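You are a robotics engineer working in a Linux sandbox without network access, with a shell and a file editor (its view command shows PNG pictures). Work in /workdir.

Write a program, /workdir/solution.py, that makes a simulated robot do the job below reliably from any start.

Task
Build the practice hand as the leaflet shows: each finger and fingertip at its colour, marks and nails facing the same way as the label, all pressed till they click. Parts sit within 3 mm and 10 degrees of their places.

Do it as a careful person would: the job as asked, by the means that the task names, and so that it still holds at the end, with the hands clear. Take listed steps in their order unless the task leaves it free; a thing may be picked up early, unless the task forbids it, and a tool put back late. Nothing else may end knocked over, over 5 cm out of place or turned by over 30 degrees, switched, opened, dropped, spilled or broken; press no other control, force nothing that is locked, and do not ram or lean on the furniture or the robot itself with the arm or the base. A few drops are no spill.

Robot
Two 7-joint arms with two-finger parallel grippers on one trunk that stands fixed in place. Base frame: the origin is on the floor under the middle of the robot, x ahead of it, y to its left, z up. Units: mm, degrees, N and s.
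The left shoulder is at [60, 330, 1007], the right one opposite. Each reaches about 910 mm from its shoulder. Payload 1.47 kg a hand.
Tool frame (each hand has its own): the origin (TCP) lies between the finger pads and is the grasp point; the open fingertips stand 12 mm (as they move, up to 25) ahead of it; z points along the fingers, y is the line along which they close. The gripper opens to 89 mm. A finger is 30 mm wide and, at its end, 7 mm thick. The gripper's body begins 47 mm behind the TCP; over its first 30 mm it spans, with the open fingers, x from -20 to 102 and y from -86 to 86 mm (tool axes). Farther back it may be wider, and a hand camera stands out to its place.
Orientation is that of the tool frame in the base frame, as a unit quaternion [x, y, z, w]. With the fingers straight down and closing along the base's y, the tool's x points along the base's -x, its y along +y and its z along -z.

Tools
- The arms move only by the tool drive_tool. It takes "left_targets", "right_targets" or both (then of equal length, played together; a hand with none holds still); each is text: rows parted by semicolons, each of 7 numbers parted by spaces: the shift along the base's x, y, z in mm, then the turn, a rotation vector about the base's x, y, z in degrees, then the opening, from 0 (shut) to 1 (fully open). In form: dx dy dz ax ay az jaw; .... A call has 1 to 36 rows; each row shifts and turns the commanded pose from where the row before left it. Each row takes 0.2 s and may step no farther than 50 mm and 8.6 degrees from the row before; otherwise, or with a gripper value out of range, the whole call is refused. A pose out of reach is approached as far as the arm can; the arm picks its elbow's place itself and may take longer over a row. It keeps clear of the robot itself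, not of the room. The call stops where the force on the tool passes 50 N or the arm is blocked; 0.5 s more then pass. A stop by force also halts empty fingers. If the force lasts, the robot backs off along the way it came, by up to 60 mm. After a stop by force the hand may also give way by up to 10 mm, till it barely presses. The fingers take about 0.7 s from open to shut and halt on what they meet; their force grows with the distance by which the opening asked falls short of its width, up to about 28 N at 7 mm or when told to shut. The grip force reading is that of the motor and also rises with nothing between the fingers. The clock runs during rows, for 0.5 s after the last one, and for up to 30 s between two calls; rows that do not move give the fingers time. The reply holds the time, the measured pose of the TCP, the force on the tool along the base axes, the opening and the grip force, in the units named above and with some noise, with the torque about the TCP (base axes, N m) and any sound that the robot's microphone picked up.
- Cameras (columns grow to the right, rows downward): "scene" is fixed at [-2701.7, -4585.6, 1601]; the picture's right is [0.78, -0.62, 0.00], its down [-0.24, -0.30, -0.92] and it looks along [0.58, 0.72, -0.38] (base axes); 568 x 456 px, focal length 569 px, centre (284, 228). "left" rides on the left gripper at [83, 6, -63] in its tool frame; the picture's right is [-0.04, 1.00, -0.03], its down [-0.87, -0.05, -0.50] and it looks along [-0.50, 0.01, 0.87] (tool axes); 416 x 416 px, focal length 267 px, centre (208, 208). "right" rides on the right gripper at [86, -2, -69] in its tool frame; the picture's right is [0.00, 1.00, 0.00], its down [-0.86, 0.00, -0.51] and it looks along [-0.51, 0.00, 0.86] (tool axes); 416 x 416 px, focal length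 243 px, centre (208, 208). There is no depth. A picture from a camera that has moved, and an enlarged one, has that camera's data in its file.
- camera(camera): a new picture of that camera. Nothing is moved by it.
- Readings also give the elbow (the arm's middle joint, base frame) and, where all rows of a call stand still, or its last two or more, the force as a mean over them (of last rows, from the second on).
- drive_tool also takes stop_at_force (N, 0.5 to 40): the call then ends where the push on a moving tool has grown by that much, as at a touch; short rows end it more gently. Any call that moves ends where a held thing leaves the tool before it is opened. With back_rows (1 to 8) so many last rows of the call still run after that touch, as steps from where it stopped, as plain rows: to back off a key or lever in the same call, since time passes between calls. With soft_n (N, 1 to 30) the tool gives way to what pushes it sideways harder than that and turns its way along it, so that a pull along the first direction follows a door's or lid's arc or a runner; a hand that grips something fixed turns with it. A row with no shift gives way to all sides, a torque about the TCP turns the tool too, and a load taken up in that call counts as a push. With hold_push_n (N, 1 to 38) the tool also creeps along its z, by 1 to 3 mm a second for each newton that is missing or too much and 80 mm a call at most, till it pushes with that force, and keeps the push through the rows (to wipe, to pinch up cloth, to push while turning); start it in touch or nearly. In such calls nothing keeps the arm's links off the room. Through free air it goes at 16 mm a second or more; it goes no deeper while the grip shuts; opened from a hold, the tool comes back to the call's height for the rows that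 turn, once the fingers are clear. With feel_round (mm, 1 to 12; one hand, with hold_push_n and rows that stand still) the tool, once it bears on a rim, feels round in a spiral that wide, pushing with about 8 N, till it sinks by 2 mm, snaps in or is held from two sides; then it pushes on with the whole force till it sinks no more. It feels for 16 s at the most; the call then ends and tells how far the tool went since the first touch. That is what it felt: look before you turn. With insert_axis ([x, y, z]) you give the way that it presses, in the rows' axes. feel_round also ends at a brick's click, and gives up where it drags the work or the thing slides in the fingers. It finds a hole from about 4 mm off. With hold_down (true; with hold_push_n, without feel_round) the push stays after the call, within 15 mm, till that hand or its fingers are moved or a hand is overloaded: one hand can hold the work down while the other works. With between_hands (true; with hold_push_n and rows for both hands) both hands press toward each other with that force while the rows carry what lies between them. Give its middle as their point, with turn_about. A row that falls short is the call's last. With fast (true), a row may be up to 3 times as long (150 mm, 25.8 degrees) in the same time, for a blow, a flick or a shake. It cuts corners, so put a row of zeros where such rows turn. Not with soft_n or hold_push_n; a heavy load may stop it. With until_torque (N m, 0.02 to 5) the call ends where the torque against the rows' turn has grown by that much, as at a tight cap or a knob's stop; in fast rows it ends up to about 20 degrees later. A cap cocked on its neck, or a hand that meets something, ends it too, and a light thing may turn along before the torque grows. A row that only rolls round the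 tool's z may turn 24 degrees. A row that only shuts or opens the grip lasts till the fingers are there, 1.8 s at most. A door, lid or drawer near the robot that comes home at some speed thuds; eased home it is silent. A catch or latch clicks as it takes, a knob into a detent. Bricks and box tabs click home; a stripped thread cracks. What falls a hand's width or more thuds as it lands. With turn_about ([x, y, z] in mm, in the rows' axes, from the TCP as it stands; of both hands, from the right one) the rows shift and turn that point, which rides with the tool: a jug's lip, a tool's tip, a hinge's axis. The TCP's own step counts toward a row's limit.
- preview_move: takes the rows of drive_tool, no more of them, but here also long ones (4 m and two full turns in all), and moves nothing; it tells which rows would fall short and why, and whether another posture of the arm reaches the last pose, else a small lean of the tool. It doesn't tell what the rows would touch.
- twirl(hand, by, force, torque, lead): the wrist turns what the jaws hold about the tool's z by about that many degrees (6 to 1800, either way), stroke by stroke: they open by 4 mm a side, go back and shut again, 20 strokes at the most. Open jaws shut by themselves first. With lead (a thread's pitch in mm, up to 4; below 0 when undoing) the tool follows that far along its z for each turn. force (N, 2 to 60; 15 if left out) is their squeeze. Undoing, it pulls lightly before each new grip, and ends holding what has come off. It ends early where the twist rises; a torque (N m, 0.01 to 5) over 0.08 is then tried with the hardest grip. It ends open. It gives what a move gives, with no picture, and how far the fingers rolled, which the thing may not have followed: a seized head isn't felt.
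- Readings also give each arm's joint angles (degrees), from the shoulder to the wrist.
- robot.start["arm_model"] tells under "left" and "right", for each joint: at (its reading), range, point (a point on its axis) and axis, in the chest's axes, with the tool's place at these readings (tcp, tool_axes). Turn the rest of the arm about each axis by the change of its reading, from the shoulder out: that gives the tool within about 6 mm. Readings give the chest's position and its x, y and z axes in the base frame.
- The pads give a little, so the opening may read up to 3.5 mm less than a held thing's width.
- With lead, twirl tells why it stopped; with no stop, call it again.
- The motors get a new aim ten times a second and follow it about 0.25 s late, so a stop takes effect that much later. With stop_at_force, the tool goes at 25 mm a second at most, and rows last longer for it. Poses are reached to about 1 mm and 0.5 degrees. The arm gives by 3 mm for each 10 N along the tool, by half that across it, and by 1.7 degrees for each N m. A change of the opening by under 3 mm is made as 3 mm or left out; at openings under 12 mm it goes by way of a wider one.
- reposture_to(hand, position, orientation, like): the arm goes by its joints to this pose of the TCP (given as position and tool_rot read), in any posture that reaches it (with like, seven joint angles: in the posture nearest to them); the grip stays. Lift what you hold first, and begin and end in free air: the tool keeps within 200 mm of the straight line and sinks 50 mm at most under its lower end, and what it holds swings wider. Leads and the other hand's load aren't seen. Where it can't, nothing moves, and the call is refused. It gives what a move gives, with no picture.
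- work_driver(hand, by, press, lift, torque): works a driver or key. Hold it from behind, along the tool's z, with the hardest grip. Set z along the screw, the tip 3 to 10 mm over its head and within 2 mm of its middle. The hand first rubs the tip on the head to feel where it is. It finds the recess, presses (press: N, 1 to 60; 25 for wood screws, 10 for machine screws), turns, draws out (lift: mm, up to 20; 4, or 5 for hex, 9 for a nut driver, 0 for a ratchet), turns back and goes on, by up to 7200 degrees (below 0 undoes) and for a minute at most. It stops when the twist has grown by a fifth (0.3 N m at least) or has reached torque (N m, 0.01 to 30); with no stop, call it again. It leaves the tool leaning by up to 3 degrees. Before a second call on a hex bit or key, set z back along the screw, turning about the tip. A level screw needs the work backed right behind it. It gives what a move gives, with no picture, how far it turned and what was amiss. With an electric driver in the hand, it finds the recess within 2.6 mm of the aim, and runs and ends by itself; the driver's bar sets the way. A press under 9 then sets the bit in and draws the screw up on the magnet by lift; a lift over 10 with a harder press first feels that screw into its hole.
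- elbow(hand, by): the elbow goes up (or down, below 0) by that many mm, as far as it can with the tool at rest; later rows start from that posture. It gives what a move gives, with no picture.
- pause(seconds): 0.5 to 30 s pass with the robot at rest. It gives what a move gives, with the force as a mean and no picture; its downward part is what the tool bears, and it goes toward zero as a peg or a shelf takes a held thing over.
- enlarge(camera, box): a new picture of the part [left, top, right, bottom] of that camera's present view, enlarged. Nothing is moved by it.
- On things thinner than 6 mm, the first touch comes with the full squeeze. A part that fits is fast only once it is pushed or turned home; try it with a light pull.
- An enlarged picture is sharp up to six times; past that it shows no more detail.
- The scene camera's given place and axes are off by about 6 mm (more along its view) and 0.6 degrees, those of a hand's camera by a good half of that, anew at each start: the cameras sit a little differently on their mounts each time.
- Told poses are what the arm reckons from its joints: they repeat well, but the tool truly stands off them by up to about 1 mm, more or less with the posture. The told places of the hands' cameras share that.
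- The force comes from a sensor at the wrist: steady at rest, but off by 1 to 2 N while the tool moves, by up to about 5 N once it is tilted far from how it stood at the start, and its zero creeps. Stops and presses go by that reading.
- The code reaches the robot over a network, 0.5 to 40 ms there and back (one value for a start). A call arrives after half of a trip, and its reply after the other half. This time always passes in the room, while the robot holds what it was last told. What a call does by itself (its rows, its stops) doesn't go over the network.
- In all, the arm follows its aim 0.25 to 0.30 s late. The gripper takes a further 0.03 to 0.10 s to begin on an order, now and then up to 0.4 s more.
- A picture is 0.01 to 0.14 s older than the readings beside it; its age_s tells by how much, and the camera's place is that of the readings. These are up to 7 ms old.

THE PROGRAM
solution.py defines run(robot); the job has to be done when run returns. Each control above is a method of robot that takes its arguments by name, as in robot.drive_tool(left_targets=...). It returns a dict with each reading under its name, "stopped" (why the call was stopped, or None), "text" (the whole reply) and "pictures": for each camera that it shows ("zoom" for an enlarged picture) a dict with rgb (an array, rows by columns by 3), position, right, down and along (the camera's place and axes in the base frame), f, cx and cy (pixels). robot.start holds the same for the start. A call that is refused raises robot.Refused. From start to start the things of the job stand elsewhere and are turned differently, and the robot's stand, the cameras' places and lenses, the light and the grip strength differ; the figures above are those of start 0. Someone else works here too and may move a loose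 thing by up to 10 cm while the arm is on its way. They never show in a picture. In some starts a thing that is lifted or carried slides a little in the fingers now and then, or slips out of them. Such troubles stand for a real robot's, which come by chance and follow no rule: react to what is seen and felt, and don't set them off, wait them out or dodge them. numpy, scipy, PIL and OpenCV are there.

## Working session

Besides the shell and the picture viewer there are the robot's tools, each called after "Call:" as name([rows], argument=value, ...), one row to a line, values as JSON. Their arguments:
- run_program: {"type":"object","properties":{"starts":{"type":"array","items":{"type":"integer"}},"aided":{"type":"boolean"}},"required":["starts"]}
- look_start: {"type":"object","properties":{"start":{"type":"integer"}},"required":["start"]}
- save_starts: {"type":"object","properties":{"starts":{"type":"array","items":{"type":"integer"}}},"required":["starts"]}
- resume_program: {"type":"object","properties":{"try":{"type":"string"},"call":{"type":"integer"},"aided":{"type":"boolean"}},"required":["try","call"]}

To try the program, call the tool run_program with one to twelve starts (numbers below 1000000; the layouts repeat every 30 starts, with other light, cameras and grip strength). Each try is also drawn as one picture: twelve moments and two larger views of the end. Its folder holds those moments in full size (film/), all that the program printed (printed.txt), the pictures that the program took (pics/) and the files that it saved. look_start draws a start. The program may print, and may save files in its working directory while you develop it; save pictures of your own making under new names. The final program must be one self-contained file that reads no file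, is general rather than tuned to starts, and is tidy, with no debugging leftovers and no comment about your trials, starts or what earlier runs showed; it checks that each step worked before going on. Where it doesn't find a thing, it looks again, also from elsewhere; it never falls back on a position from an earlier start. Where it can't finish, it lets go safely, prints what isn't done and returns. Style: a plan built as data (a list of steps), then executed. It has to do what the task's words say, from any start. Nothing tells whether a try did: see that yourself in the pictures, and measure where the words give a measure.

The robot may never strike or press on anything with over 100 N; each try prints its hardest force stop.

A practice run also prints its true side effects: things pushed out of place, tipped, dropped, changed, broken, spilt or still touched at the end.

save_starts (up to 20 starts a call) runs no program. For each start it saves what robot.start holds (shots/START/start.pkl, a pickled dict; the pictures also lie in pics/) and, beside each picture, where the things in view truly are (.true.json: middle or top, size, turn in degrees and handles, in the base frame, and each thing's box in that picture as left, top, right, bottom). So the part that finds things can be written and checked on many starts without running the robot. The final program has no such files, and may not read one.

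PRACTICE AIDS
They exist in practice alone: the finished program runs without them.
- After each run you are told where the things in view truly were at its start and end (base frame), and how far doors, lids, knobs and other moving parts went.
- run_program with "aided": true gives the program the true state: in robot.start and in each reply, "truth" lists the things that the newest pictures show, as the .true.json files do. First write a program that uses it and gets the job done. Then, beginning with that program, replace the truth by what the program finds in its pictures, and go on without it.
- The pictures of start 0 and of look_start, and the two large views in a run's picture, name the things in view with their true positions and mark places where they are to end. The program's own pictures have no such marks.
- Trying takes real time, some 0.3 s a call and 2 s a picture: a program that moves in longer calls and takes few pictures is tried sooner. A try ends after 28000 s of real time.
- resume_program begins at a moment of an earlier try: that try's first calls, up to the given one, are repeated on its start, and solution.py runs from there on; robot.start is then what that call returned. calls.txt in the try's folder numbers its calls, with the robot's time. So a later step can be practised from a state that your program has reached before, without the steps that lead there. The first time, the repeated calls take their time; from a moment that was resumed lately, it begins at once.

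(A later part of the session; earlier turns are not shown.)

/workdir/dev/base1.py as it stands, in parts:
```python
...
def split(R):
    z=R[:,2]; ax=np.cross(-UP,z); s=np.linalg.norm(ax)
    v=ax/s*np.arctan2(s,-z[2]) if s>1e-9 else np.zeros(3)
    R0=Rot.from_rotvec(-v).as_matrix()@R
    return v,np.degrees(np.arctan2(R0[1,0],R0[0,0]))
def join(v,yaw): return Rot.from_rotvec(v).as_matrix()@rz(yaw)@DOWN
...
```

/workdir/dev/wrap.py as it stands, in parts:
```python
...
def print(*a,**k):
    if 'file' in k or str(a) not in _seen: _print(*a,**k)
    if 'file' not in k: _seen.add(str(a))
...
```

Call:
run_program(starts=[20,21,22,23,24,25,26,27,28,29])

```text
start 20: the program ran to its end; ended at 1215 s after 501 calls; force stops 0; side effects: none; picture: runs/041_start20/film.png
truly, at the start (base frame, mm): practice hand stand middle [599.0, 315.0, 783.0], turned 15.0 degrees; plastic palm middle [481.0, 566.0, 782.0], turned 39.0 degrees; plastic thumb middle [709.0, 57.0, 769.0], turned -68.0 degrees; plastic index finger middle [686.0, 169.0, 772.0], turned 69.0 degrees; plastic long finger middle [627.0, -2.0, 807.0], turned -80.0 degrees; plastic ring finger middle [623.0, 148.0, 804.0], turned -95.0 degrees; plastic little finger middle [624.0, 98.0, 797.0], turned 87.0 degrees; red fingertip middle [577.0, 144.0, 774.0], turned -64.0 degrees; yellow fingertip middle [590.0, -78.0, 768.0], turned -75.0 degrees; teal fingertip middle [584.0, 221.0, 774.0], turned 99.0 degrees; purple fingertip middle [586.0, 47.0, 774.0], turned 153.0 degrees; pink fingertip middle [572.0, 110.0, 774.0], turned -91.0 degrees; grey parts board middle [514.0, 505.0, 769.0], turned -99.0 degrees; practice nail middle [682.0, 564.0, 771.0], turned -22.0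 degrees; practice nail middle [716.0, 469.0, 771.0], turned -114.0 degrees; pink parts board middle [584.0, 97.0, 769.0], turned -89.0 degrees
truly, at the end (base frame, mm): practice hand stand middle [585.0, 313.0, 783.0], turned -1.0 degrees; plastic palm middle [569.0, 313.0, 840.0], turned -1.0 degrees; plastic thumb middle [518.0, 314.0, 868.0], turned 2.0 degrees; plastic index finger middle [550.0, 314.0, 920.0], turned 0.0 degrees; plastic long finger middle [573.0, 313.0, 924.0], turned 0.0 degrees; plastic ring finger middle [596.0, 313.0, 922.0], turned -1.0 degrees; plastic little finger middle [619.0, 313.0, 914.0], turned -2.0 degrees; red fingertip middle [518.0, 314.0, 904.0], turned 1.0 degrees; yellow fingertip middle [550.0, 313.0, 964.0], turned 3.0 degrees; teal fingertip middle [572.0, 313.0, 976.0], turned 2.0 degrees; purple fingertip middle [597.0, 313.0, 968.0], turned 0.0 degrees; pink fingertip middle [619.0, 312.0, 953.0], turned -1.0 degrees; grey parts board middle [514.0, 505.0, 769.0], turned -99.0 degrees
truly, parts that move: acetone pump slides from 0 (shut) to 8 (open) mm: -0 at the start, -0 to -0 on the way, -0 at the end
purple tip: the left arm did not get there (stopped in row 29 (left hand): the arm was blocked (forearm on something outside); the commanded pose is now the measured one)
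purple tip: the purple finger has moved
All steps are done.

start 21: the program ran to its end; ended at 2995 s after 1208 calls; force stops 0; side effects: gel brush was pushed out of place; gel brush was pushed out of place; gel brush was pushed out of place; picture: runs/041_start21/film.png
truly, at the start (base frame, mm): practice hand stand middle [612.0, 41.0, 784.0], turned -82.0 degrees; plastic palm middle [609.0, 248.0, 781.0], turned 64.0 degrees; plastic thumb middle [606.0, -123.0, 775.0], turned -73.0 degrees; plastic index finger middle [690.0, -100.0, 803.0], turned 92.0 degrees; plastic long finger middle [670.0, -300.0, 807.0], turned -93.0 degrees; plastic ring finger middle [665.0, -155.0, 804.0], turned 91.0 degrees; plastic little finger middle [764.0, -248.0, 769.0], turned -32.0 degrees; red fingertip middle [655.0, -82.0, 775.0], turned -172.0 degrees; yellow fingertip middle [612.0, -363.0, 769.0], turned -45.0 degrees; teal fingertip middle [656.0, -246.0, 775.0], turned 110.0 degrees; purple fingertip middle [575.0, -169.0, 775.0], turned 176.0 degrees; pink fingertip middle [630.0, -155.0, 775.0], turned -153.0 degrees; grey parts board middle [723.0, 235.0, 770.0], turned -131.0 degrees; pink parts board middle [653.0, -201.0, 770.0], turned -88.0 degrees; practice nail middle [839.0, 164.0, 772.0], turned -87.0 degrees; gel brush middle [773.0, -110.0, 765.0], turned -90.0 degrees
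truly, at the end (base frame, mm): practice hand stand middle [607.0, 43.0, 784.0], turned -83.0 degrees; plastic palm middle [903.0, -87.0, 778.0], turned 37.0 degrees; plastic thumb middle [606.0, -123.0, 775.0], turned -73.0 degrees; plastic index finger middle [690.0, -100.0, 803.0], turned 92.0 degrees; plastic ring finger middle [665.0, -155.0, 804.0], turned 91.0 degrees; plastic little finger middle [764.0, -248.0, 769.0], turned -32.0 degrees; red fingertip middle [655.0, -82.0, 775.0], turned -172.0 degrees; teal fingertip middle [656.0, -246.0, 775.0], turned 110.0 degrees; purple fingertip middle [575.0, -169.0, 775.0], turned 176.0 degrees; pink fingertip middle [630.0, -155.0, 775.0], turned -153.0 degrees
truly, parts that move: acetone pump slides from 0 (shut) to 8 (open) mm: -0 at the start, -0 to -0 on the way, -0 at the end
palm: it would not go in
palm: the stand is not where it was
palm: the palm is no longer in the grip
palm: there was no room to take it
palm: there was no room to take it
palm: there was no room to take it
palm: there was no room to take it
palm: there was no room to take it
palm: there was no room to take it
palm: there was no room to take it
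palm: there was no room to take it
palm: there was no room to take it
palm: there was no room to take it
palm: there was no room to take it
palm: there was no room to take it
palm: there was no room to take it
palm: there was no room to take it
palm: there was no room to take it
palm: there was no room to take it
palm: there was no room to take it
palm: there was no room to take it
palm: there was no room to take it
palm: there was no room to take it
palm: there was no room to take it
palm: there was no room to take it
palm: there was no room to take it
palm: there was no room to take it
palm: there was no room to take it
palm: there was no room to take it
palm: there was no room to take it
palm: there was no room to take it
palm: there was no room to take it
Stopped: the palm would not go home. Not done: fit part palm, fit part teal finger, fit part yellow finger, fit part red finger, fit part pink finger, fit part purple finger, fit part teal tip, fit part yellow tip, fit part red tip, fit part pink tip, fit part purple tip, put stand back, inspect

start 22: the program ran to its end; ended at 1330 s after 553 calls; force stops 0; side effects: ph thumb tip on the floor; ph little tip on the floor; picture: runs/041_start22/film.png
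truly, at the start (base frame, mm): practice hand stand middle [679.0, -3.0, 792.0], turned 144.0 degrees; plastic palm middle [729.0, 217.0, 791.0], turned 60.0 degrees; plastic thumb middle [659.0, -216.0, 783.0], turned -16.0 degrees; plastic index finger middle [779.0, -203.0, 777.0], turned 125.0 degrees; plastic long finger middle [684.0, -345.0, 816.0], turned -97.0 degrees; plastic ring finger middle [703.0, -196.0, 813.0], turned 85.0 degrees; plastic little finger middle [696.0, -246.0, 806.0], turned 173.0 degrees; red fingertip middle [576.0, -254.0, 783.0], turned -179.0 degrees; yellow fingertip middle [633.0, -383.0, 777.0], turned -100.0 degrees; teal fingertip middle [581.0, -170.0, 783.0], turned -118.0 degrees; purple fingertip middle [591.0, -136.0, 783.0], turned -5.0 degrees; pink fingertip middle [617.0, -236.0, 792.0], turned -97.0 degrees; pink parts board middle [657.0, -241.0, 778.0], turned -97.0 degrees
truly, at the end (base frame, mm): practice hand stand middle [669.0, 37.0, 792.0], turned 171.0 degrees; plastic palm middle [685.0, 34.0, 849.0], turned 171.0 degrees; plastic thumb middle [736.0, 26.0, 876.0], turned 171.0 degrees; plastic ring finger middle [623.0, -409.0, 828.0], turned 76.0 degrees; plastic little finger middle [612.0, -457.0, 821.0], turned 166.0 degrees; red fingertip middle [433.0, 344.0, 17.0], turned -31.0 degrees; teal fingertip middle [674.0, 205.0, 777.0], turned 74.0 degrees; purple fingertip middle [590.0, 110.0, 777.0], turned -109.0 degrees; pink fingertip middle [458.0, 281.0, 17.0], turned -163.0 degrees; pink parts board middle [574.0, -446.0, 789.0], turned -104.0 degrees
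truly, parts that move: acetone pump slides from 0 (shut) to 8 (open) mm: -0 at the start, -0 to -0 on the way, -0 at the end
palm: there was no room to take it
pink finger: the right arm did not get there (None)
pink finger: the right arm did not get there (None)
pink finger: the right arm did not get there (None)
pink finger: the right arm did not get there (None)
pink finger: the right arm did not get there (None)
pink finger: the right arm did not get there (None)
pink finger: the right arm did not get there (None)
pink finger: the right arm did not get there (None)
pink finger: the right arm did not get there (None)
pink finger: the right arm did not get there (None)
pink finger: the right arm did not get there (None)
pink finger: the right arm did not get there (None)
pink finger: the right arm did not get there (None)
pink finger: the right arm did not get there (None)
pink finger: the right arm did not get there (None)
pink finger: the right arm did not get there (None)
pink finger: the right arm did not get there (None)
pink finger: the right arm did not get there (None)
pink finger: the right arm did not get there (None)
pink finger: the right arm did not get there (None)
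pink finger: the right arm did not get there (None)
pink finger: the right arm did not get there (None)
pink finger: the right arm did not get there (None)
pink finger: the right arm did not get there (None)
pink finger: the right arm did not get there (None)
pink finger: the right arm did not get there (None)
pink finger: the right arm did not get there (None)
pink finger: the right arm did not get there (None)
pink finger: the right arm did not get there (None)
pink finger: the right arm did not get there (None)
pink finger: the right arm did not get there (None)
pink finger: the right arm did not get there (None)
pink finger: the right arm did not get there (None)
pink finger: the right arm did not get there (None)
pink finger: the right arm did not get there (None)
Stopped: the pink finger would not go home. Not done: fit part pink finger, fit part purple finger, fit part teal tip, fit part yellow tip, fit part red tip, fit part pink tip, fit part purple tip, put stand back, inspect

start 23: the program ran to its end; ended at 1923 s after 777 calls; force stops 0; side effects: none; picture: runs/041_start23/film.png
truly, at the start (base frame, mm): practice hand stand middle [709.0, 214.0, 791.0], turned 160.0 degrees; plastic palm middle [579.0, 471.0, 790.0], turned 155.0 degrees; plastic thumb middle [669.0, -77.0, 782.0], turned -47.0 degrees; plastic index finger middle [760.0, 59.0, 782.0], turned 176.0 degrees; plastic long finger middle [694.0, -126.0, 815.0], turned -99.0 degrees; plastic ring finger middle [719.0, 22.0, 812.0], turned -99.0 degrees; plastic little finger middle [676.0, 6.0, 782.0], turned 136.0 degrees; red fingertip middle [644.0, 16.0, 791.0], turned 85.0 degrees; yellow fingertip middle [574.0, -141.0, 782.0], turned -68.0 degrees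; teal fingertip middle [590.0, 120.0, 776.0], turned 67.0 degrees; purple fingertip middle [608.0, 6.0, 782.0], turned 110.0 degrees; pink fingertip middle [633.0, -30.0, 782.0], turned 140.0 degrees; pink parts board middle [671.0, -21.0, 777.0], turned -99.0 degrees; grey parts board middle [618.0, 432.0, 777.0], turned -59.0 degrees
truly, at the end (base frame, mm): practice hand stand middle [667.0, 223.0, 791.0], turned 165.0 degrees; plastic palm middle [682.0, 218.0, 848.0], turned 164.0 degrees; plastic thumb middle [731.0, 204.0, 875.0], turned 164.0 degrees; plastic index finger middle [700.0, 213.0, 927.0], turned 164.0 degrees; plastic long finger middle [678.0, 220.0, 932.0], turned 161.0 degrees; plastic ring finger middle [656.0, 226.0, 929.0], turned 162.0 degrees; plastic little finger middle [634.0, 232.0, 922.0], turned 164.0 degrees; red fingertip middle [731.0, 205.0, 911.0], turned 164.0 degrees; yellow fingertip middle [700.0, 214.0, 972.0], turned 164.0 degrees; teal fingertip middle [678.0, 220.0, 980.0], turned 164.0 degrees; purple fingertip middle [656.0, 226.0, 976.0], turned 164.0 degrees; pink fingertip middle [634.0, 232.0, 961.0], turned 166.0 degrees
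truly, parts that move: acetone pump slides from 0 (shut) to 8 (open) mm: -0 at the start, -0 to -0 on the way, -0 at the end
palm: the stand is not where it was
palm: the palm is no longer in the grip
yellow finger: the grip missed it
yellow finger: there was no room to take it
yellow finger: there was no room to take it
pink finger: there was no room to take it
teal tip: there was no room to take it
pink tip: it has shifted in the grip
purple tip: the purple tip is no longer in the grip
All steps are done.

start 24: the program ran to its end; ended at 2206 s after 860 calls; force stops 0; side effects: none; picture: runs/041_start24/film.png
truly, at the start (base frame, mm): practice hand stand middle [615.0, 125.0, 781.0], turned -99.0 degrees; plastic palm middle [568.0, 365.0, 780.0], turned 107.0 degrees; plastic thumb middle [757.0, -1.0, 767.0], turned -171.0 degrees; plastic index finger middle [673.0, -30.0, 800.0], turned -83.0 degrees; plastic long finger middle [697.0, -228.0, 805.0], turned -83.0 degrees; plastic ring finger middle [679.0, -79.0, 802.0], turned -87.0 degrees; plastic little finger middle [661.0, -139.0, 772.0], turned -3.0 degrees; red fingertip middle [634.0, -86.0, 772.0], turned -67.0 degrees; yellow fingertip middle [621.0, -146.0, 772.0], turned -39.0 degrees; teal fingertip middle [590.0, -12.0, 781.0], turned 87.0 degrees; purple fingertip middle [611.0, -189.0, 781.0], turned -83.0 degrees; pink fingertip middle [633.0, -255.0, 772.0], turned 61.0 degrees; grey parts board middle [547.0, 321.0, 767.0], turned -90.0 degrees; pink parts board middle [645.0, -134.0, 767.0], turned -83.0 degrees; gel brush middle [765.0, 65.0, 762.0], turned -83.0 degrees
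truly, at the end (base frame, mm): practice hand stand middle [622.0, 132.0, 781.0], turned -113.0 degrees; plastic palm middle [628.0, 146.0, 838.0], turned -114.0 degrees; plastic thumb middle [649.0, 193.0, 865.0], turned -115.0 degrees; plastic index finger middle [636.0, 163.0, 917.0], turned -114.0 degrees; plastic long finger middle [626.0, 142.0, 922.0], turned -114.0 degrees; plastic ring finger middle [617.0, 121.0, 919.0], turned -113.0 degrees; plastic little finger middle [608.0, 100.0, 912.0], turned -116.0 degrees; red fingertip middle [648.0, 194.0, 902.0], turned -112.0 degrees; yellow fingertip middle [635.0, 164.0, 962.0], turned -114.0 degrees; teal fingertip middle [626.0, 143.0, 971.0], turned -114.0 degrees; purple fingertip middle [617.0, 122.0, 966.0], turned -114.0 degrees; pink fingertip middle [608.0, 101.0, 951.0], turned -115.0 degrees; practice hand leaflet middle [503.0, 683.0, 890.0], turned -77.0 degrees; grey parts board middle [547.0, 321.0, 767.0], turned -90.0 degrees
truly, parts that move: acetone pump slides from 0 (shut) to 8 (open) mm: -0 at the start, -0 to -0 on the way, -0 at the end
palm: the stand has moved
pink finger: there was no room to take it
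pink finger: there was no room to take it
pink finger: it would not go in
pink finger: it has shifted in the grip
pink finger: it did not click
pink finger: the grip missed it
pink finger: there was no room to take it
All steps are done.

start 25: the program ran to its end; ended at 1495 s after 603 calls; force stops 0; side effects: none; picture: runs/041_start25/film.png
truly, at the start (base frame, mm): practice hand stand middle [639.0, -20.0, 775.0], turned 177.0 degrees; plastic palm middle [660.0, 175.0, 814.0], turned -164.0 degrees; plastic thumb middle [612.0, -333.0, 767.0], turned 123.0 degrees; plastic index finger middle [645.0, -158.0, 767.0], turned -30.0 degrees; plastic long finger middle [646.0, -366.0, 799.0], turned -97.0 degrees; plastic ring finger middle [665.0, -217.0, 797.0], turned -97.0 degrees; plastic little finger middle [623.0, -256.0, 767.0], turned 179.0 degrees; red fingertip middle [527.0, -189.0, 759.0], turned 123.0 degrees; yellow fingertip middle [541.0, -335.0, 766.0], turned 8.0 degrees; teal fingertip middle [564.0, -164.0, 766.0], turned -53.0 degrees; purple fingertip middle [494.0, -257.0, 760.0], turned -41.0 degrees; pink fingertip middle [545.0, -233.0, 766.0], turned 174.0 degrees; grey parts board middle [624.0, 207.0, 761.0], turned -101.0 degrees; pink parts board middle [619.0, -261.0, 762.0], turned -97.0 degrees
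truly, at the end (base frame, mm): practice hand stand middle [599.0, -34.0, 775.0], turned -178.0 degrees; plastic palm middle [615.0, -33.0, 832.0], turned -178.0 degrees; plastic thumb middle [666.0, -31.0, 860.0], turned -178.0 degrees; plastic index finger middle [634.0, -32.0, 912.0], turned -178.0 degrees; plastic long finger middle [611.0, -33.0, 916.0], turned -177.0 degrees; plastic ring finger middle [588.0, -34.0, 914.0], turned -176.0 degrees; plastic little finger middle [565.0, -35.0, 906.0], turned 178.0 degrees; red fingertip middle [667.0, -31.0, 896.0], turned -178.0 degrees; yellow fingertip middle [634.0, -32.0, 956.0], turned -178.0 degrees; teal fingertip middle [611.0, -33.0, 965.0], turned -178.0 degrees; purple fingertip middle [587.0, -34.0, 960.0], turned -177.0 degrees; pink fingertip middle [565.0, -34.0, 945.0], turned -179.0 degrees
truly, parts that move: acetone pump slides from 0 (shut) to 8 (open) mm: -0 at the start, -0 to -0 on the way, -0 at the end
red finger: it has shifted in the grip
All steps are done.

start 26: the program ran to its end; ended at 1326 s after 540 calls; force stops 0; side effects: none; picture: runs/041_start26/film.png
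truly, at the start (base frame, mm): practice hand stand middle [593.0, 259.0, 780.0], turned 53.0 degrees; plastic palm middle [491.0, 510.0, 780.0], turned 79.0 degrees; plastic thumb middle [667.0, -103.0, 766.0], turned -72.0 degrees; plastic index finger middle [629.0, 151.0, 800.0], turned -73.0 degrees; plastic long finger middle [692.0, -39.0, 804.0], turned -72.0 degrees; plastic ring finger middle [645.0, 103.0, 802.0], turned 101.0 degrees; plastic little finger middle [748.0, 70.0, 766.0], turned 156.0 degrees; red fingertip middle [582.0, 63.0, 781.0], turned 94.0 degrees; yellow fingertip middle [627.0, 29.0, 771.0], turned 27.0 degrees; teal fingertip middle [658.0, -61.0, 771.0], turned 150.0 degrees; purple fingertip middle [577.0, 9.0, 771.0], turned 97.0 degrees; pink fingertip middle [584.0, 103.0, 771.0], turned -173.0 degrees; pink parts board middle [622.0, 44.0, 767.0], turned -72.0 degrees; grey parts board middle [507.0, 444.0, 766.0], turned -84.0 degrees
truly, at the end (base frame, mm): practice hand stand middle [593.0, 258.0, 780.0], turned 51.0 degrees; plastic palm middle [583.0, 246.0, 837.0], turned 51.0 degrees; plastic thumb middle [550.0, 206.0, 865.0], turned 51.0 degrees; plastic index finger middle [571.0, 231.0, 917.0], turned 51.0 degrees; plastic long finger middle [585.0, 249.0, 922.0], turned 50.0 degrees; plastic ring finger middle [600.0, 267.0, 919.0], turned 51.0 degrees; plastic little finger middle [614.0, 285.0, 912.0], turned 50.0 degrees; red fingertip middle [550.0, 206.0, 901.0], turned 52.0 degrees; yellow fingertip middle [571.0, 231.0, 961.0], turned 50.0 degrees; teal fingertip middle [586.0, 249.0, 970.0], turned 49.0 degrees; purple fingertip middle [600.0, 267.0, 965.0], turned 54.0 degrees; pink fingertip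 middle [615.0, 285.0, 950.0], turned 50.0 degrees; grey parts board middle [507.0, 444.0, 766.0], turned -84.0 degrees
truly, parts that move: acetone pump slides from 0 (shut) to 8 (open) mm: -0 at the start, -0 to -0 on the way, -0 at the end
All steps are done.

start 27: the program ran to its end; ended at 1410 s after 569 calls; force stops 0; side effects: none; picture: runs/041_start27/film.png
truly, at the start (base frame, mm): practice hand stand middle [680.0, 11.0, 786.0], turned -118.0 degrees; plastic palm middle [727.0, 150.0, 785.0], turned 180.0 degrees; plastic thumb middle [609.0, -358.0, 774.0], turned -29.0 degrees; plastic index finger middle [697.0, -110.0, 774.0], turned 82.0 degrees; plastic long finger middle [651.0, -302.0, 810.0], turned -85.0 degrees; plastic ring finger middle [637.0, -153.0, 807.0], turned -85.0 degrees; plastic little finger middle [670.0, -204.0, 777.0], turned 28.0 degrees; red fingertip middle [526.0, -228.0, 777.0], turned -105.0 degrees; yellow fingertip middle [569.0, -332.0, 786.0], turned 89.0 degrees; teal fingertip middle [608.0, -188.0, 777.0], turned 142.0 degrees; purple fingertip middle [573.0, -143.0, 777.0], turned -18.0 degrees; pink fingertip middle [520.0, -139.0, 777.0], turned -120.0 degrees; pink parts board middle [602.0, -206.0, 772.0], turned -85.0 degrees; grey parts board middle [696.0, 233.0, 772.0], turned -118.0 degrees
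truly, at the end (base frame, mm): practice hand stand middle [646.0, 29.0, 786.0], turned -114.0 degrees; plastic palm middle [652.0, 43.0, 843.0], turned -114.0 degrees; plastic thumb middle [673.0, 90.0, 870.0], turned -115.0 degrees; plastic index finger middle [660.0, 60.0, 922.0], turned -114.0 degrees; plastic long finger middle [650.0, 39.0, 927.0], turned -114.0 degrees; plastic ring finger middle [641.0, 18.0, 924.0], turned -113.0 degrees; plastic little finger middle [631.0, -3.0, 917.0], turned -114.0 degrees; red fingertip middle [673.0, 90.0, 907.0], turned -114.0 degrees; yellow fingertip middle [659.0, 60.0, 966.0], turned -114.0 degrees; teal fingertip middle [650.0, 39.0, 976.0], turned -115.0 degrees; purple fingertip middle [640.0, 18.0, 970.0], turned -113.0 degrees; pink fingertip middle [631.0, -3.0, 955.0], turned -114.0 degrees
truly, parts that move: acetone pump slides from 0 (shut) to 8 (open) mm: -0 at the start, -0 to -0 on the way, -0 at the end
pink finger: it has shifted in the grip
pink finger: it has shifted in the grip
All steps are done.

start 28: the program ran to its end; ended at 798 s after 302 calls; force stops 0; side effects: ph right tipped; ph right on the floor; ph index tip on the floor; ph long on the floor; picture: runs/041_start28/film.png
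truly, at the start (base frame, mm): practice hand stand middle [666.0, -2.0, 790.0], turned -43.0 degrees; plastic palm middle [719.0, 117.0, 829.0], turned -14.0 degrees; plastic thumb middle [597.0, -231.0, 775.0], turned 143.0 degrees; plastic index finger middle [803.0, -142.0, 781.0], turned 48.0 degrees; plastic long finger middle [726.0, -353.0, 814.0], turned -8.0 degrees; plastic ring finger middle [746.0, -205.0, 811.0], turned -98.0 degrees; plastic little finger middle [710.0, -249.0, 781.0], turned -29.0 degrees; red fingertip middle [694.0, -300.0, 781.0], turned -119.0 degrees; yellow fingertip middle [637.0, -196.0, 781.0], turned 157.0 degrees; teal fingertip middle [641.0, -116.0, 781.0], turned 104.0 degrees; purple fingertip middle [663.0, -322.0, 781.0], turned 18.0 degrees; pink fingertip middle [670.0, -231.0, 781.0], turned -151.0 degrees; pink parts board middle [700.0, -249.0, 776.0], turned -98.0 degrees
truly, at the end (base frame, mm): practice hand stand middle [645.0, 103.0, 790.0], turned -105.0 degrees; plastic palm middle [649.0, 119.0, 847.0], turned -105.0 degrees; plastic thumb middle [227.0, 18.0, 55.0], turned 91.0 degrees; plastic ring finger middle [794.0, -367.0, 776.0], turned 177.0 degrees; plastic little finger middle [594.0, -432.0, 776.0], turned 78.0 degrees; yellow fingertip middle [789.0, -126.0, 15.0], turned 43.0 degrees; teal fingertip middle [586.0, 66.0, 775.0], turned 128.0 degrees; pink fingertip middle [675.0, 17.0, 775.0], turned 71.0 degrees
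truly, parts that move: acetone pump slides from 0 (shut) to 8 (open) mm: -0 at the start, -0 to -0 on the way, -0 at the end
teal finger: the teal finger is no longer in the grip
teal finger: the teal finger is no longer in the grip
Stopped: the teal finger is nowhere to be seen. Not done: fit part teal finger, fit part yellow finger, fit part red finger, fit part pink finger, fit part purple finger, fit part teal tip, fit part yellow tip, fit part red tip, fit part pink tip, fit part purple tip, put stand back, inspect

start 29: the program ran to its end; ended at 1293 s after 512 calls; force stops 0; side effects: gel brush was pushed out of place; picture: runs/041_start29/film.png
truly, at the start (base frame, mm): practice hand stand middle [544.0, 158.0, 782.0], turned 104.0 degrees; plastic palm middle [559.0, 412.0, 782.0], turned 39.0 degrees; plastic thumb middle [738.0, -12.0, 768.0], turned -165.0 degrees; plastic index finger middle [602.0, 26.0, 774.0], turned -17.0 degrees; plastic long finger middle [647.0, -171.0, 806.0], turned -86.0 degrees; plastic ring finger middle [637.0, -21.0, 804.0], turned -86.0 degrees; plastic little finger middle [673.0, -73.0, 774.0], turned -172.0 degrees; red fingertip middle [540.0, -99.0, 773.0], turned 33.0 degrees; yellow fingertip middle [593.0, -186.0, 773.0], turned -53.0 degrees; teal fingertip middle [511.0, 11.0, 773.0], turned -81.0 degrees; purple fingertip middle [571.0, -137.0, 773.0], turned -150.0 degrees; pink fingertip middle [581.0, -100.0, 773.0], turned -30.0 degrees; grey parts board middle [532.0, 367.0, 768.0], turned -92.0 degrees; practice nail middle [712.0, 286.0, 770.0], turned -63.0 degrees; pink parts board middle [601.0, -74.0, 769.0], turned -86.0 degrees; practice nail middle [738.0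, 365.0, 770.0], turned -127.0 degrees
truly, at the end (base frame, mm): practice hand stand middle [547.0, 152.0, 782.0], turned 110.0 degrees; plastic palm middle [553.0, 137.0, 839.0], turned 110.0 degrees; plastic thumb middle [570.0, 89.0, 867.0], turned 110.0 degrees; plastic index finger middle [559.0, 120.0, 919.0], turned 110.0 degrees; plastic long finger middle [551.0, 141.0, 923.0], turned 110.0 degrees; plastic ring finger middle [543.0, 163.0, 921.0], turned 110.0 degrees; plastic little finger middle [536.0, 185.0, 913.0], turned 109.0 degrees; red fingertip middle [570.0, 89.0, 903.0], turned 110.0 degrees; yellow fingertip middle [559.0, 119.0, 964.0], turned 109.0 degrees; teal fingertip middle [551.0, 142.0, 972.0], turned 110.0 degrees; purple fingertip middle [544.0, 163.0, 967.0], turned 110.0 degrees; pink fingertip middle [536.0, 185.0, 952.0], turned 110.0 degrees; grey parts board middle [532.0, 367.0, 768.0], turned -92.0 degrees; practice hand leaflet middle [463.0, 708.0, 892.0], turned -83.0 degrees
All steps are done.
```

```bash
cd /workdir && export OMP_NUM_THREADS=1 && rm -rf /tmp/src_041 && cp -r src /tmp/src_041 && ls runs/041_start28 runs/041_start28/film; ls runs/041_start28/pics | head -5; ls runs/041_start28/pics | wc -l; cat runs/041_start28/pics/$(ls runs/041_start28/pics | grep json | head -1); head -3 runs/041_start28/calls.txt; ls dev; cat dev/mk.sh; for r in 20 21 22 28 29; do ls runs/041_start$r/pics | grep png | sed 's/_zoom.png//' | tr '\n' ' ' | cut -c1-420; echo; done
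```

```text
runs/041_start28:
calls.txt
film
film.png
pics
printed.txt
solution.py

runs/041_start28/film:
00_0s.png
01_28s.png
02_77s.png
03_129s.png
04_164s.png
05_207s.png
06_266s.png
07_341s.png
08_426s.png
09_530s.png
10_665s.png
11_798s.png
000_left.json
000_left.png
000_right.json
000_right.png
000_scene.json
222
{"position": [281.2, 134.6, 1148.6], "right": [0.0309, 0.9995, 0.0154], "down": [0.8187, -0.0342, 0.5733], "along": [0.5735, -0.0051, -0.8192], "f": 263.1, "cx": 208.0, "cy": 208.0, "age_s": 0.05}1 1.2 s drive_tool
2 4.4 s reposture_to
3 5.5 s drive_tool
base0.py
base1.py
cal.pkl
cm.py
collect.py
ds.py
ed.py
found_0.pkl
found_1.pkl
found_2.pkl
found_3.pkl
found_4.pkl
found_40.pkl
found_41.pkl
found_42.pkl
found_43.pkl
found_44.pkl
found_45.pkl
found_46.pkl
found_47.pkl
found_48.pkl
found_49.pkl
found_5.pkl
found_6.pkl
found_7.pkl
found_8.pkl
found_9.pkl
ins.py
inst_0.pkl
inst_1.pkl
inst_2.pkl
inst_3.pkl
inst_4.pkl
inst_40.pkl
inst_41.pkl
inst_42.pkl
inst_43.pkl
inst_44.pkl
inst_45.pkl
inst_46.pkl
inst_47.pkl
inst_48.pkl
inst_49.pkl
inst_5.pkl
inst_6.pkl
inst_7.pkl
inst_8.pkl
inst_9.pkl
kin.py
lg.sh
lib.py
lint.py
lr.sh
mk.sh
models.py
mont.py
palm.py
par.sh
params.py
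rect.py
refine.py
res.py
sv.py
t_big.py
t_burn.py
t_cal.py
t_cal2.py
t_col.py
t_col2.py
t_edge.py
t_exp.py
t_find.py
t_inh.py
t_inst.py
t_leaf.py
t_lit.py
t_lit2.py
t_looks.py
t_noway.py
t_nw.py
t_pad.py
t_plan.py
t_ref.py
t_sc.py
t_show.py
t_sur.py
t_tones.py
t_v.py
t_wrist.py
truths.pkl
truthtab.py
wrap.py
#!/bin/bash
cd /workdir; cat src/*.py dev/wrap.py "$@" > solution.py; python3 -m pyflakes solution.py 2>/dev/null | head; python3 -c "import ast;ast.parse(open('/workdir/solution.py').read())"
000_left.png 000_right.png 000_scene.png 010 013 015 018 022 024 027 029 033 035 038 040 043 045 049 052 054 057 059 062 064 072 078 080 092 094 097 104 114 120 125 127 140 147 152 159 165 170 172 179 182 185 191 196 198 212 218 227 229 236 239 243 249 255 257 273 280 284 286 298 304 308 310 321 328 333 340 347 351 353 364 370 374 384 390 394 396 408 414 421 429 435 439 441 453 459 467 475 481 485 487 500 506 511 519

000_left.png 000_right.png 000_scene.png 010 013 015 018 022 024 027 029 033 035 038 040 043 045 048 050 053 057 059 062 064 071 076 078 086 095 1000 1002 1004 1006 1008 1010 1012 1014 1016 1018 1020 1023 1026 1028 102 1030 1032 1034 1036 1038 1040 1042 1044 1046 1048 1050 1053 1055 1057 1059 1061 1063 1065 1067 1069 1071 1073 1075 1078 1081 1083 1085 1087 1089 1091 1093 1095 1097 1099 1101 1103 1105 1108 110 1110 11

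000_left.png 000_right.png 000_scene.png 010 013 015 018 022 024 027 029 033 035 038 040 043 045 061 063 066 081 083 086 088 090 093 097 099 101 103 106 108 110 113 115 117 130 132 135 138 140 142 145 147 149 154 160 166 172 174 177 180 182 184 186 193 197 199 211 213 219 225 234 241 245 247 259 265 270 276 282 287 289 300 303 306 312 316 318 329 335 341 343 350 352 355 362 366 368 381 387 391 393 398 400 404 406 410

000_left.png 000_right.png 000_scene.png 010 013 015 018 022 024 027 029 033 036 038 044 046 049 063 066 069 084 086 090 093 100 105 107 122 129 137 139 141 143 146 148 150 153 155 157 159 162 164 166 168 171 173 175 177 179 182 184 188 191 193 195 197 199 203 205 207 210 217 225 227 229 231 233 236 238 240 242 244 250 252 254 256 258 261 263 265 267 269 271 273 276 278 280 283 285 287 291 293 298 302 304 308 310 312

000_left.png 000_right.png 000_scene.png 010 013 015 018 022 024 027 029 033 037 039 044 046 049 058 061 063 066 068 071 073 080 085 087 101 103 106 113 124 131 136 138 148 155 160 162 169 172 175 181 186 188 200 206 212 224 230 234 237 244 246 249 256 260 262 273 280 284 286 294 296 300 306 311 313 326 332 336 338 350 356 364 366 377 384 391 399 406 410 412 424 430 434 445 451 455 457 468 474 481 491 497 501 503 514
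```

```bash
cd /workdir && export OMP_NUM_THREADS=1 && cat > dev/pv.py <<'E'
import sys,glob,cv2,numpy as np,json,os
r,a,b=sys.argv[1],int(sys.argv[2]),int(sys.argv[3]); size=int(sys.argv[4]) if len(sys.argv)>4 else 320
out=sys.argv[5] if len(sys.argv)>5 else 'm'
fs=sorted((int(os.path.basename(f).split('_')[0]),f) for f in glob.glob(f'/workdir/runs/{r}/pics/*_zoom.png'))
ims=[]
for n,f in fs:
    if a<=n<=b:
        im=cv2.resize(cv2.imread(f),(size,size),interpolation=cv2.INTER_AREA); cv2.putText(im,str(n),(4,18),0,.6,(0,255,255),2); ims.append(im)
c=min(1664//size,len(ims)); ims+=[0*ims[0]]*(-len(ims)%c)
cv2.imwrite(f'/workdir/pics/{out}.png',np.vstack([np.hstack(ims[k:k+c]) for k in range(0,len(ims),c)]))
E
python3 dev/pv.py 041_start28 33 143 270
```

```text
(no output)
```

View /workdir/pics/m.png

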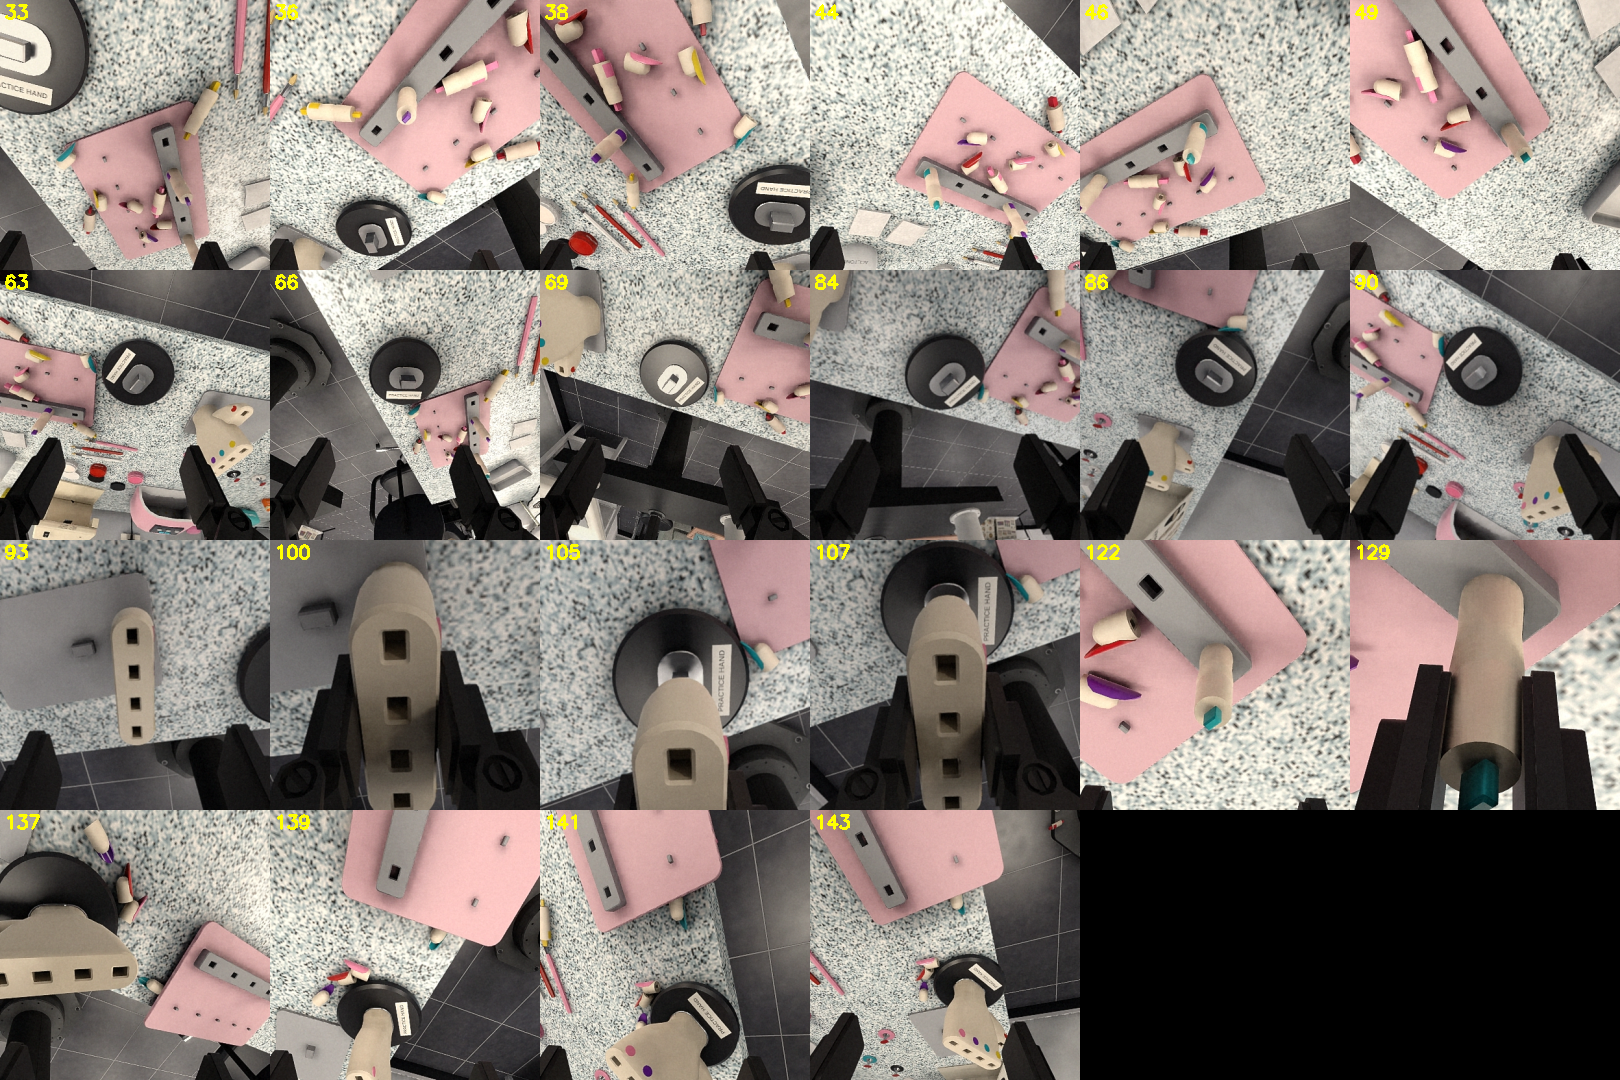

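```bash
cd /workdir && cat dev/res.py; cat > solution.py <<'E'
import numpy as np
def run(robot):
    s=robot.start
    side='right' if s['right_opening']<30 else 'left'
    print(side,s[side+'_position'],s[side+'_tool_rot'],s[side+'_wrist_force'],s[side+'_torque'],s['left_position'])
    def go(dz=0,az=0,n=1,**k):
        r=robot.drive_tool(**{side+'_targets':';'.join([f'0 0 {dz/n} 0 0 {az/n} 0']*n+['0 0 0 0 0 0 0']*3)},**k)
        print(dz,az,r[side+'_position'],'F',r[side+'_wrist_force'],'T',r[side+'_torque'],r[side+'_opening'],r['stopped'])
    def pic():
        r=robot.camera(camera=side)
        print([(t['name'],t['centre'],t['yaw'],t['tilt']) for t in r['truth'] if t['name'] in('pink parts board','plastic long finger')])
    pic()
    for k in range(6): go(1.5)
    pic()
    go(-9,n=4)
    for k in range(4): go(0,3)
    pic()
    go(0,-12,n=4)
    for k in range(4): go(0,-3)
    pic()
E
```

```text
def restore(robot,f):
    st=pickle.load(open(f,'rb')); st=st.get('state',st)
    B=Builder.__new__(Builder); A=B.arms=Arms.__new__(Arms); _B[0]=B; _N[1]=st['call']; _N[0]=500
    A.robot,A.reading=_Count(robot),robot.start; A.jaw=dict(st['jaw']); A.mount=st['mount']; A.correction=st['correction']; A.clicks=0; A.pushing=False; B.tried=[]; B.goal=None
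    A.lens={s:View(dict(rgb=np.zeros((416,416,3)),f=f,cx=c[0]+.5,cy=c[1]+.5,position=[0,0,0],along=[0,0,1],right=[1,0,0])) for s,(f,c) in st['lens'].items()}
    if 'left_position' not in A.reading: A.reading=A.robot.pause(seconds=.5)
    A.aim={s:A.tool(s) for s in SIDES}; B.stand_drawn_by=np.zeros(3)
    S=B.scene=Scene(st['table'])
    for n,(T,f) in st['things'].items(): S.things[n].pose,S.things[n].fitted=T,f
    S.held=st['held'] and S.things[st['held']]; S.clutter=st['clutter'].astype(np.float32)
    a,b,c=st['inland']; g=lattice(*map(range,(ZONE[1]-ZONE[0]).astype(int))).reshape(*(ZONE[1]-ZONE[0]).astype(int),2)
    S.inland=(a+g[...,0]*(b-a)/100+g[...,1]*(c-a)/100).astype(np.float32)
    B.hold=st['hold'] and Hold(st['hold'][0],Grip(*st['hold'][1:])); B.white=st['white']; B.busy=st['busy']
    return B
```

Call:
resume_program(try="041_start28", call=129, aided=true)

```text
start 28: the program ran to its end; ended at 376 s after 20 calls; force stops 0; side effects: ph index tip on the floor; picture: runs/042_start28/film.png
truly, at the start (base frame, mm): practice hand stand middle [666.0, -2.0, 790.0], turned -43.0 degrees; plastic palm middle [719.0, 117.0, 829.0], turned -14.0 degrees; plastic thumb middle [597.0, -231.0, 775.0], turned 143.0 degrees; plastic index finger middle [803.0, -142.0, 781.0], turned 48.0 degrees; plastic long finger middle [726.0, -353.0, 814.0], turned -8.0 degrees; plastic ring finger middle [746.0, -205.0, 811.0], turned -98.0 degrees; plastic little finger middle [710.0, -249.0, 781.0], turned -29.0 degrees; red fingertip middle [694.0, -300.0, 781.0], turned -119.0 degrees; yellow fingertip middle [637.0, -196.0, 781.0], turned 157.0 degrees; teal fingertip middle [641.0, -116.0, 781.0], turned 104.0 degrees; purple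 fingertip middle [663.0, -322.0, 781.0], turned 18.0 degrees; pink fingertip middle [670.0, -231.0, 781.0], turned -151.0 degrees; pink parts board middle [700.0, -249.0, 776.0], turned -98.0 degrees
truly, at the end (base frame, mm): practice hand stand middle [644.0, 55.0, 790.0], turned -69.0 degrees; plastic palm middle [638.0, 70.0, 847.0], turned -69.0 degrees; plastic thumb middle [227.0, 18.0, 55.0], turned 91.0 degrees; plastic index finger middle [823.0, -164.0, 776.0], turned -36.0 degrees; plastic long finger middle [654.0, -329.0, 818.0], turned -4.0 degrees; plastic ring finger middle [794.0, -367.0, 776.0], turned 177.0 degrees; teal fingertip middle [606.0, -81.0, 775.0], turned 166.0 degrees; pink fingertip middle [689.0, -14.0, 775.0], turned 80.0 degrees; pink parts board middle [620.0, -232.0, 786.0], turned -94.0 degrees; grey parts board middle [745.0, 182.0, 776.0], turned -96.0 degrees; gel brush middle [863.0, -84.0, 771.0], turned -101.0 degrees; gel brush middle [891.0, -123.0, 771.0], turned -96.0 degrees; gel brush middle [924.0, -128.0, 771.0], turned -98.0 degrees
truly, parts that move: acetone pump slides from 0 (shut) to 8 (open) mm: -0 at the start, -0 to -0 on the way, -0 at the end
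left [329.2, 419.5, 1121.1] [1.0, 0.0, -0.001, 0.003] [-0.6, 0.4, 0.1] [-0.08, -0.08, 0.0] [329.2, 419.5, 1121.1]
[('plastic long finger', [654.0, -329.0, 818.0], -4.0, 7), ('pink parts board', [620.0, -232.0, 786.0], -94.0, 4)]
1.5 0 [329.4, 419.5, 1122.5] F [-0.6, 0.3, 0.1] T [-0.07, -0.09, 0.0] 0.0 None
1.5 0 [329.3, 419.5, 1123.4] F [-0.6, 0.5, 0.2] T [-0.1, -0.09, 0.0] 0.0 None
1.5 0 [329.0, 419.5, 1125.7] F [-0.6, 0.4, 0.0] T [-0.07, -0.09, 0.0] 0.0 None
1.5 0 [328.8, 419.5, 1126.7] F [-0.6, 0.5, 0.0] T [-0.09, -0.09, -0.01] 0.0 None
1.5 0 [329.1, 419.5, 1129.0] F [-0.7, 0.4, 0.0] T [-0.07, -0.11, 0.0] 0.0 None
1.5 0 [329.1, 419.6, 1129.7] F [-0.6, 0.4, 0.0] T [-0.07, -0.09, 0.0] 0.0 None
[('plastic long finger', [654.0, -329.0, 818.0], -4.0, 7), ('pink parts board', [620.0, -232.0, 786.0], -94.0, 4)]
-9 0 [329.1, 419.4, 1121.4] F [-0.7, 0.4, 0.0] T [-0.07, -0.12, 0.0] 0.0 None
0 3 [329.1, 419.5, 1121.4] F [-0.6, 0.6, 0.1] T [-0.11, -0.1, 0.0] 0.0 None
0 3 [329.0, 419.6, 1121.5] F [-0.7, 0.5, 0.0] T [-0.09, -0.1, 0.01] 0.0 None
0 3 [329.0, 419.8, 1121.6] F [-0.7, 0.4, 0.1] T [-0.08, -0.11, 0.01] 0.0 None
0 3 [329.0, 419.8, 1121.6] F [-0.8, 0.4, 0.1] T [-0.08, -0.12, 0.02] 0.0 None
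[('plastic long finger', [654.0, -329.0, 818.0], -4.0, 7), ('pink parts board', [620.0, -232.0, 786.0], -94.0, 4)]
0 -12 [329.0, 419.3, 1121.4] F [-0.8, 0.5, 0.1] T [-0.09, -0.12, 0.0] 0.0 None
0 -3 [329.2, 419.6, 1121.3] F [-0.5, 0.5, 0.1] T [-0.09, -0.08, 0.01] 0.0 None
0 -3 [329.2, 419.6, 1121.3] F [-0.7, 0.4, 0.0] T [-0.07, -0.1, 0.01] 0.0 None
0 -3 [329.2, 419.6, 1121.1] F [-0.6, 0.5, 0.1] T [-0.08, -0.1, 0.03] 0.0 None
0 -3 [329.2, 419.6, 1121.1] F [-0.6, 0.4, 0.1] T [-0.07, -0.1, 0.03] 0.0 None
[('plastic long finger', [654.0, -329.0, 818.0], -4.0, 7), ('pink parts board', [620.0, -232.0, 786.0], -94.0, 4)]
```

```bash
cd /workdir && sed -n 119,131p runs/041_start28/calls.txt; sed -i "s/side='right' if .*/side='right'/" solution.py
```

```text
119 322.4 s enlarge
120 326.7 s drive_tool
121 326.7 s enlarge
122 331.8 s drive_tool
123 331.8 s enlarge
124 340.8 s drive_tool
125 340.9 s enlarge
126 345.4 s drive_tool
127 345.4 s enlarge
128 352.7 s drive_tool
129 352.7 s enlarge
130 356.8 s drive_tool
131 356.8 s enlarge
```

```bash
cd /workdir && paste <(grep enlarge runs/041_start28/calls.txt | cut -d' ' -f1) <(ls runs/041_start28/pics | grep zoom.png | cut -d_ -f1 | sort -n) | sed -n 20,30p | tr '\n' ';'; echo; paste <(grep enlarge runs/041_start22/calls.txt | cut -d' ' -f1) <(ls runs/041_start22/pics | grep zoom.png | cut -d_ -f1 | sort -n) | tail -12 | tr '\n' ';'
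```

```text
70	090;73	093;79	100;83	105;85	107;98	122;104	129;111	137;113	139;115	141;117	143;
512	561;516	565;518	568;522	572;524	574;528	578;530	580;534	584;536	586;540	590;544	594;546	597;
```

Call:
resume_program(try="041_start28", call=104, aided=true)

```text
start 28: the program ran to its end; ended at 310 s after 20 calls; force stops 0; side effects: ph long is still touched; picture: runs/043_start28/film.png
truly, at the start (base frame, mm): practice hand stand middle [666.0, -2.0, 790.0], turned -43.0 degrees; plastic palm middle [719.0, 117.0, 829.0], turned -14.0 degrees; plastic thumb middle [597.0, -231.0, 775.0], turned 143.0 degrees; plastic index finger middle [803.0, -142.0, 781.0], turned 48.0 degrees; plastic long finger middle [726.0, -353.0, 814.0], turned -8.0 degrees; plastic ring finger middle [746.0, -205.0, 811.0], turned -98.0 degrees; plastic little finger middle [710.0, -249.0, 781.0], turned -29.0 degrees; red fingertip middle [694.0, -300.0, 781.0], turned -119.0 degrees; yellow fingertip middle [637.0, -196.0, 781.0], turned 157.0 degrees; teal fingertip middle [641.0, -116.0, 781.0], turned 104.0 degrees; purple fingertip middle [663.0, -322.0, 781.0], turned 18.0 degrees; pink fingertip middle [670.0, -231.0, 781.0], turned -151.0 degrees; pink parts board middle [700.0, -249.0, 776.0], turned -98.0 degrees
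truly, at the end (base frame, mm): practice hand stand middle [652.0, -44.0, 790.0], turned -28.0 degrees; plastic palm middle [638.0, -36.0, 847.0], turned -28.0 degrees; plastic thumb middle [597.0, -231.0, 775.0], turned 143.0 degrees; plastic long finger middle [727.0, -354.0, 814.0], turned -8.0 degrees; plastic little finger middle [698.0, -243.0, 782.0], turned 149.0 degrees; red fingertip middle [695.0, -301.0, 781.0], turned -118.0 degrees; yellow fingertip middle [637.0, -197.0, 781.0], turned 157.0 degrees; teal fingertip middle [640.0, -117.0, 781.0], turned 100.0 degrees; purple fingertip middle [664.0, -323.0, 781.0], turned 18.0 degrees; pink fingertip middle [670.0, -232.0, 781.0], turned -150.0 degrees; pink parts board middle [700.0, -249.0, 776.0], turned -97.0 degrees; cotton pad middle [863.0, -404.0, 770.0], its own corners [[831.0, -377.0, 770.0], [835.0, -427.0, 770.0], [895.0, -431.0, 770.0], [892.0, -381.0, 770.0]], 100% lying open; cotton pad middle [872.0, -336.0, 771.0], its own corners [[845.0, -304.0, 770.0], [840.0, -353.0, 770.0], [899.0, -368.0, 770.0], [904.0, -318.0, 770.0]], 100% lying open; instrument tray middle [804.0, -575.0, 782.0], turned -157.0 degrees; acetone dispenser middle [956.0, -404.0, 807.0], turned -81.0 degrees; gel brush middle [891.0, -123.0, 771.0], turned -96.0 degrees
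truly, parts that move: acetone pump slides from 0 (shut) to 8 (open) mm: -0 at the start, -0 to -0 on the way, -0 at the end
right [718.6, -358.0, 845.2] [0.956, 0.294, -0.002, -0.003] [-0.1, 0.4, 0.1] [0.03, 0.02, -0.02] [329.2, 419.6, 1121.1]
[('plastic long finger', [726.0, -354.0, 814.0], -8.0, 0), ('pink parts board', [700.0, -249.0, 776.0], -98.0, 0)]
1.5 0 [718.6, -358.0, 845.2] F [0.6, 0.3, -2.0] T [-0.01, 0.03, -0.02] 16.8 None
1.5 0 [718.6, -358.2, 847.4] F [-0.3, 0.4, -2.9] T [-0.02, 0.04, -0.03] 16.8 None
1.5 0 [718.5, -358.1, 848.5] F [0.0, 0.3, -3.0] T [0.01, 0.02, -0.02] 16.8 None
1.5 0 [718.5, -358.0, 849.6] F [0.0, 0.1, -2.9] T [0.03, 0.03, -0.02] 16.8 None
1.5 0 [718.4, -358.0, 851.9] F [-0.1, 0.5, -3.2] T [0.0, 0.04, -0.03] 16.8 None
1.5 0 [718.3, -358.0, 853.1] F [0.1, 0.4, -3.0] T [0.01, 0.08, -0.02] 16.8 None
[('plastic long finger', [726.0, -353.0, 822.0], -8.0, 0), ('pink parts board', [700.0, -249.0, 781.0], -98.0, 2)]
-9 0 [718.9, -358.4, 845.6] F [-0.1, 0.0, -0.2] T [0.02, 0.04, 0.02] 16.8 None
0 3 [718.9, -358.8, 845.6] F [0.3, -0.6, -0.1] T [-0.01, 0.01, -0.25] 16.8 None
0 3 [718.8, -358.9, 845.6] F [2.1, -1.0, -0.7] T [-0.1, -0.06, -0.32] 16.8 None
0 3 [718.7, -358.9, 845.6] F [2.7, -1.2, -1.0] T [-0.07, 0.02, -0.33] 17.3 None
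0 3 [718.6, -358.5, 845.6] F [0.1, -1.0, -0.1] T [-0.08, -0.04, -0.28] 17.3 None
[('plastic long finger', [726.0, -352.0, 814.0], -7.0, 1), ('pink parts board', [699.0, -249.0, 776.0], -97.0, 0)]
0 -12 [717.9, -357.2, 845.5] F [-2.4, 1.1, 0.4] T [0.07, 0.05, 0.35] 16.8 None
0 -3 [717.8, -357.2, 845.5] F [-2.1, 1.5, 0.4] T [0.11, 0.07, 0.3] 17.3 None
0 -3 [717.8, -357.1, 845.4] F [-2.1, 1.6, 0.3] T [0.11, 0.02, 0.3] 17.3 None
0 -3 [718.2, -357.4, 845.4] F [-2.7, 1.8, 0.3] T [0.11, 0.07, 0.26] 17.3 None
0 -3 [717.8, -357.5, 845.4] F [-2.5, 1.5, 0.2] T [0.11, 0.09, 0.23] 17.3 None
[('plastic long finger', [727.0, -354.0, 814.0], -8.0, 1), ('pink parts board', [700.0, -249.0, 776.0], -97.0, 0)]
```

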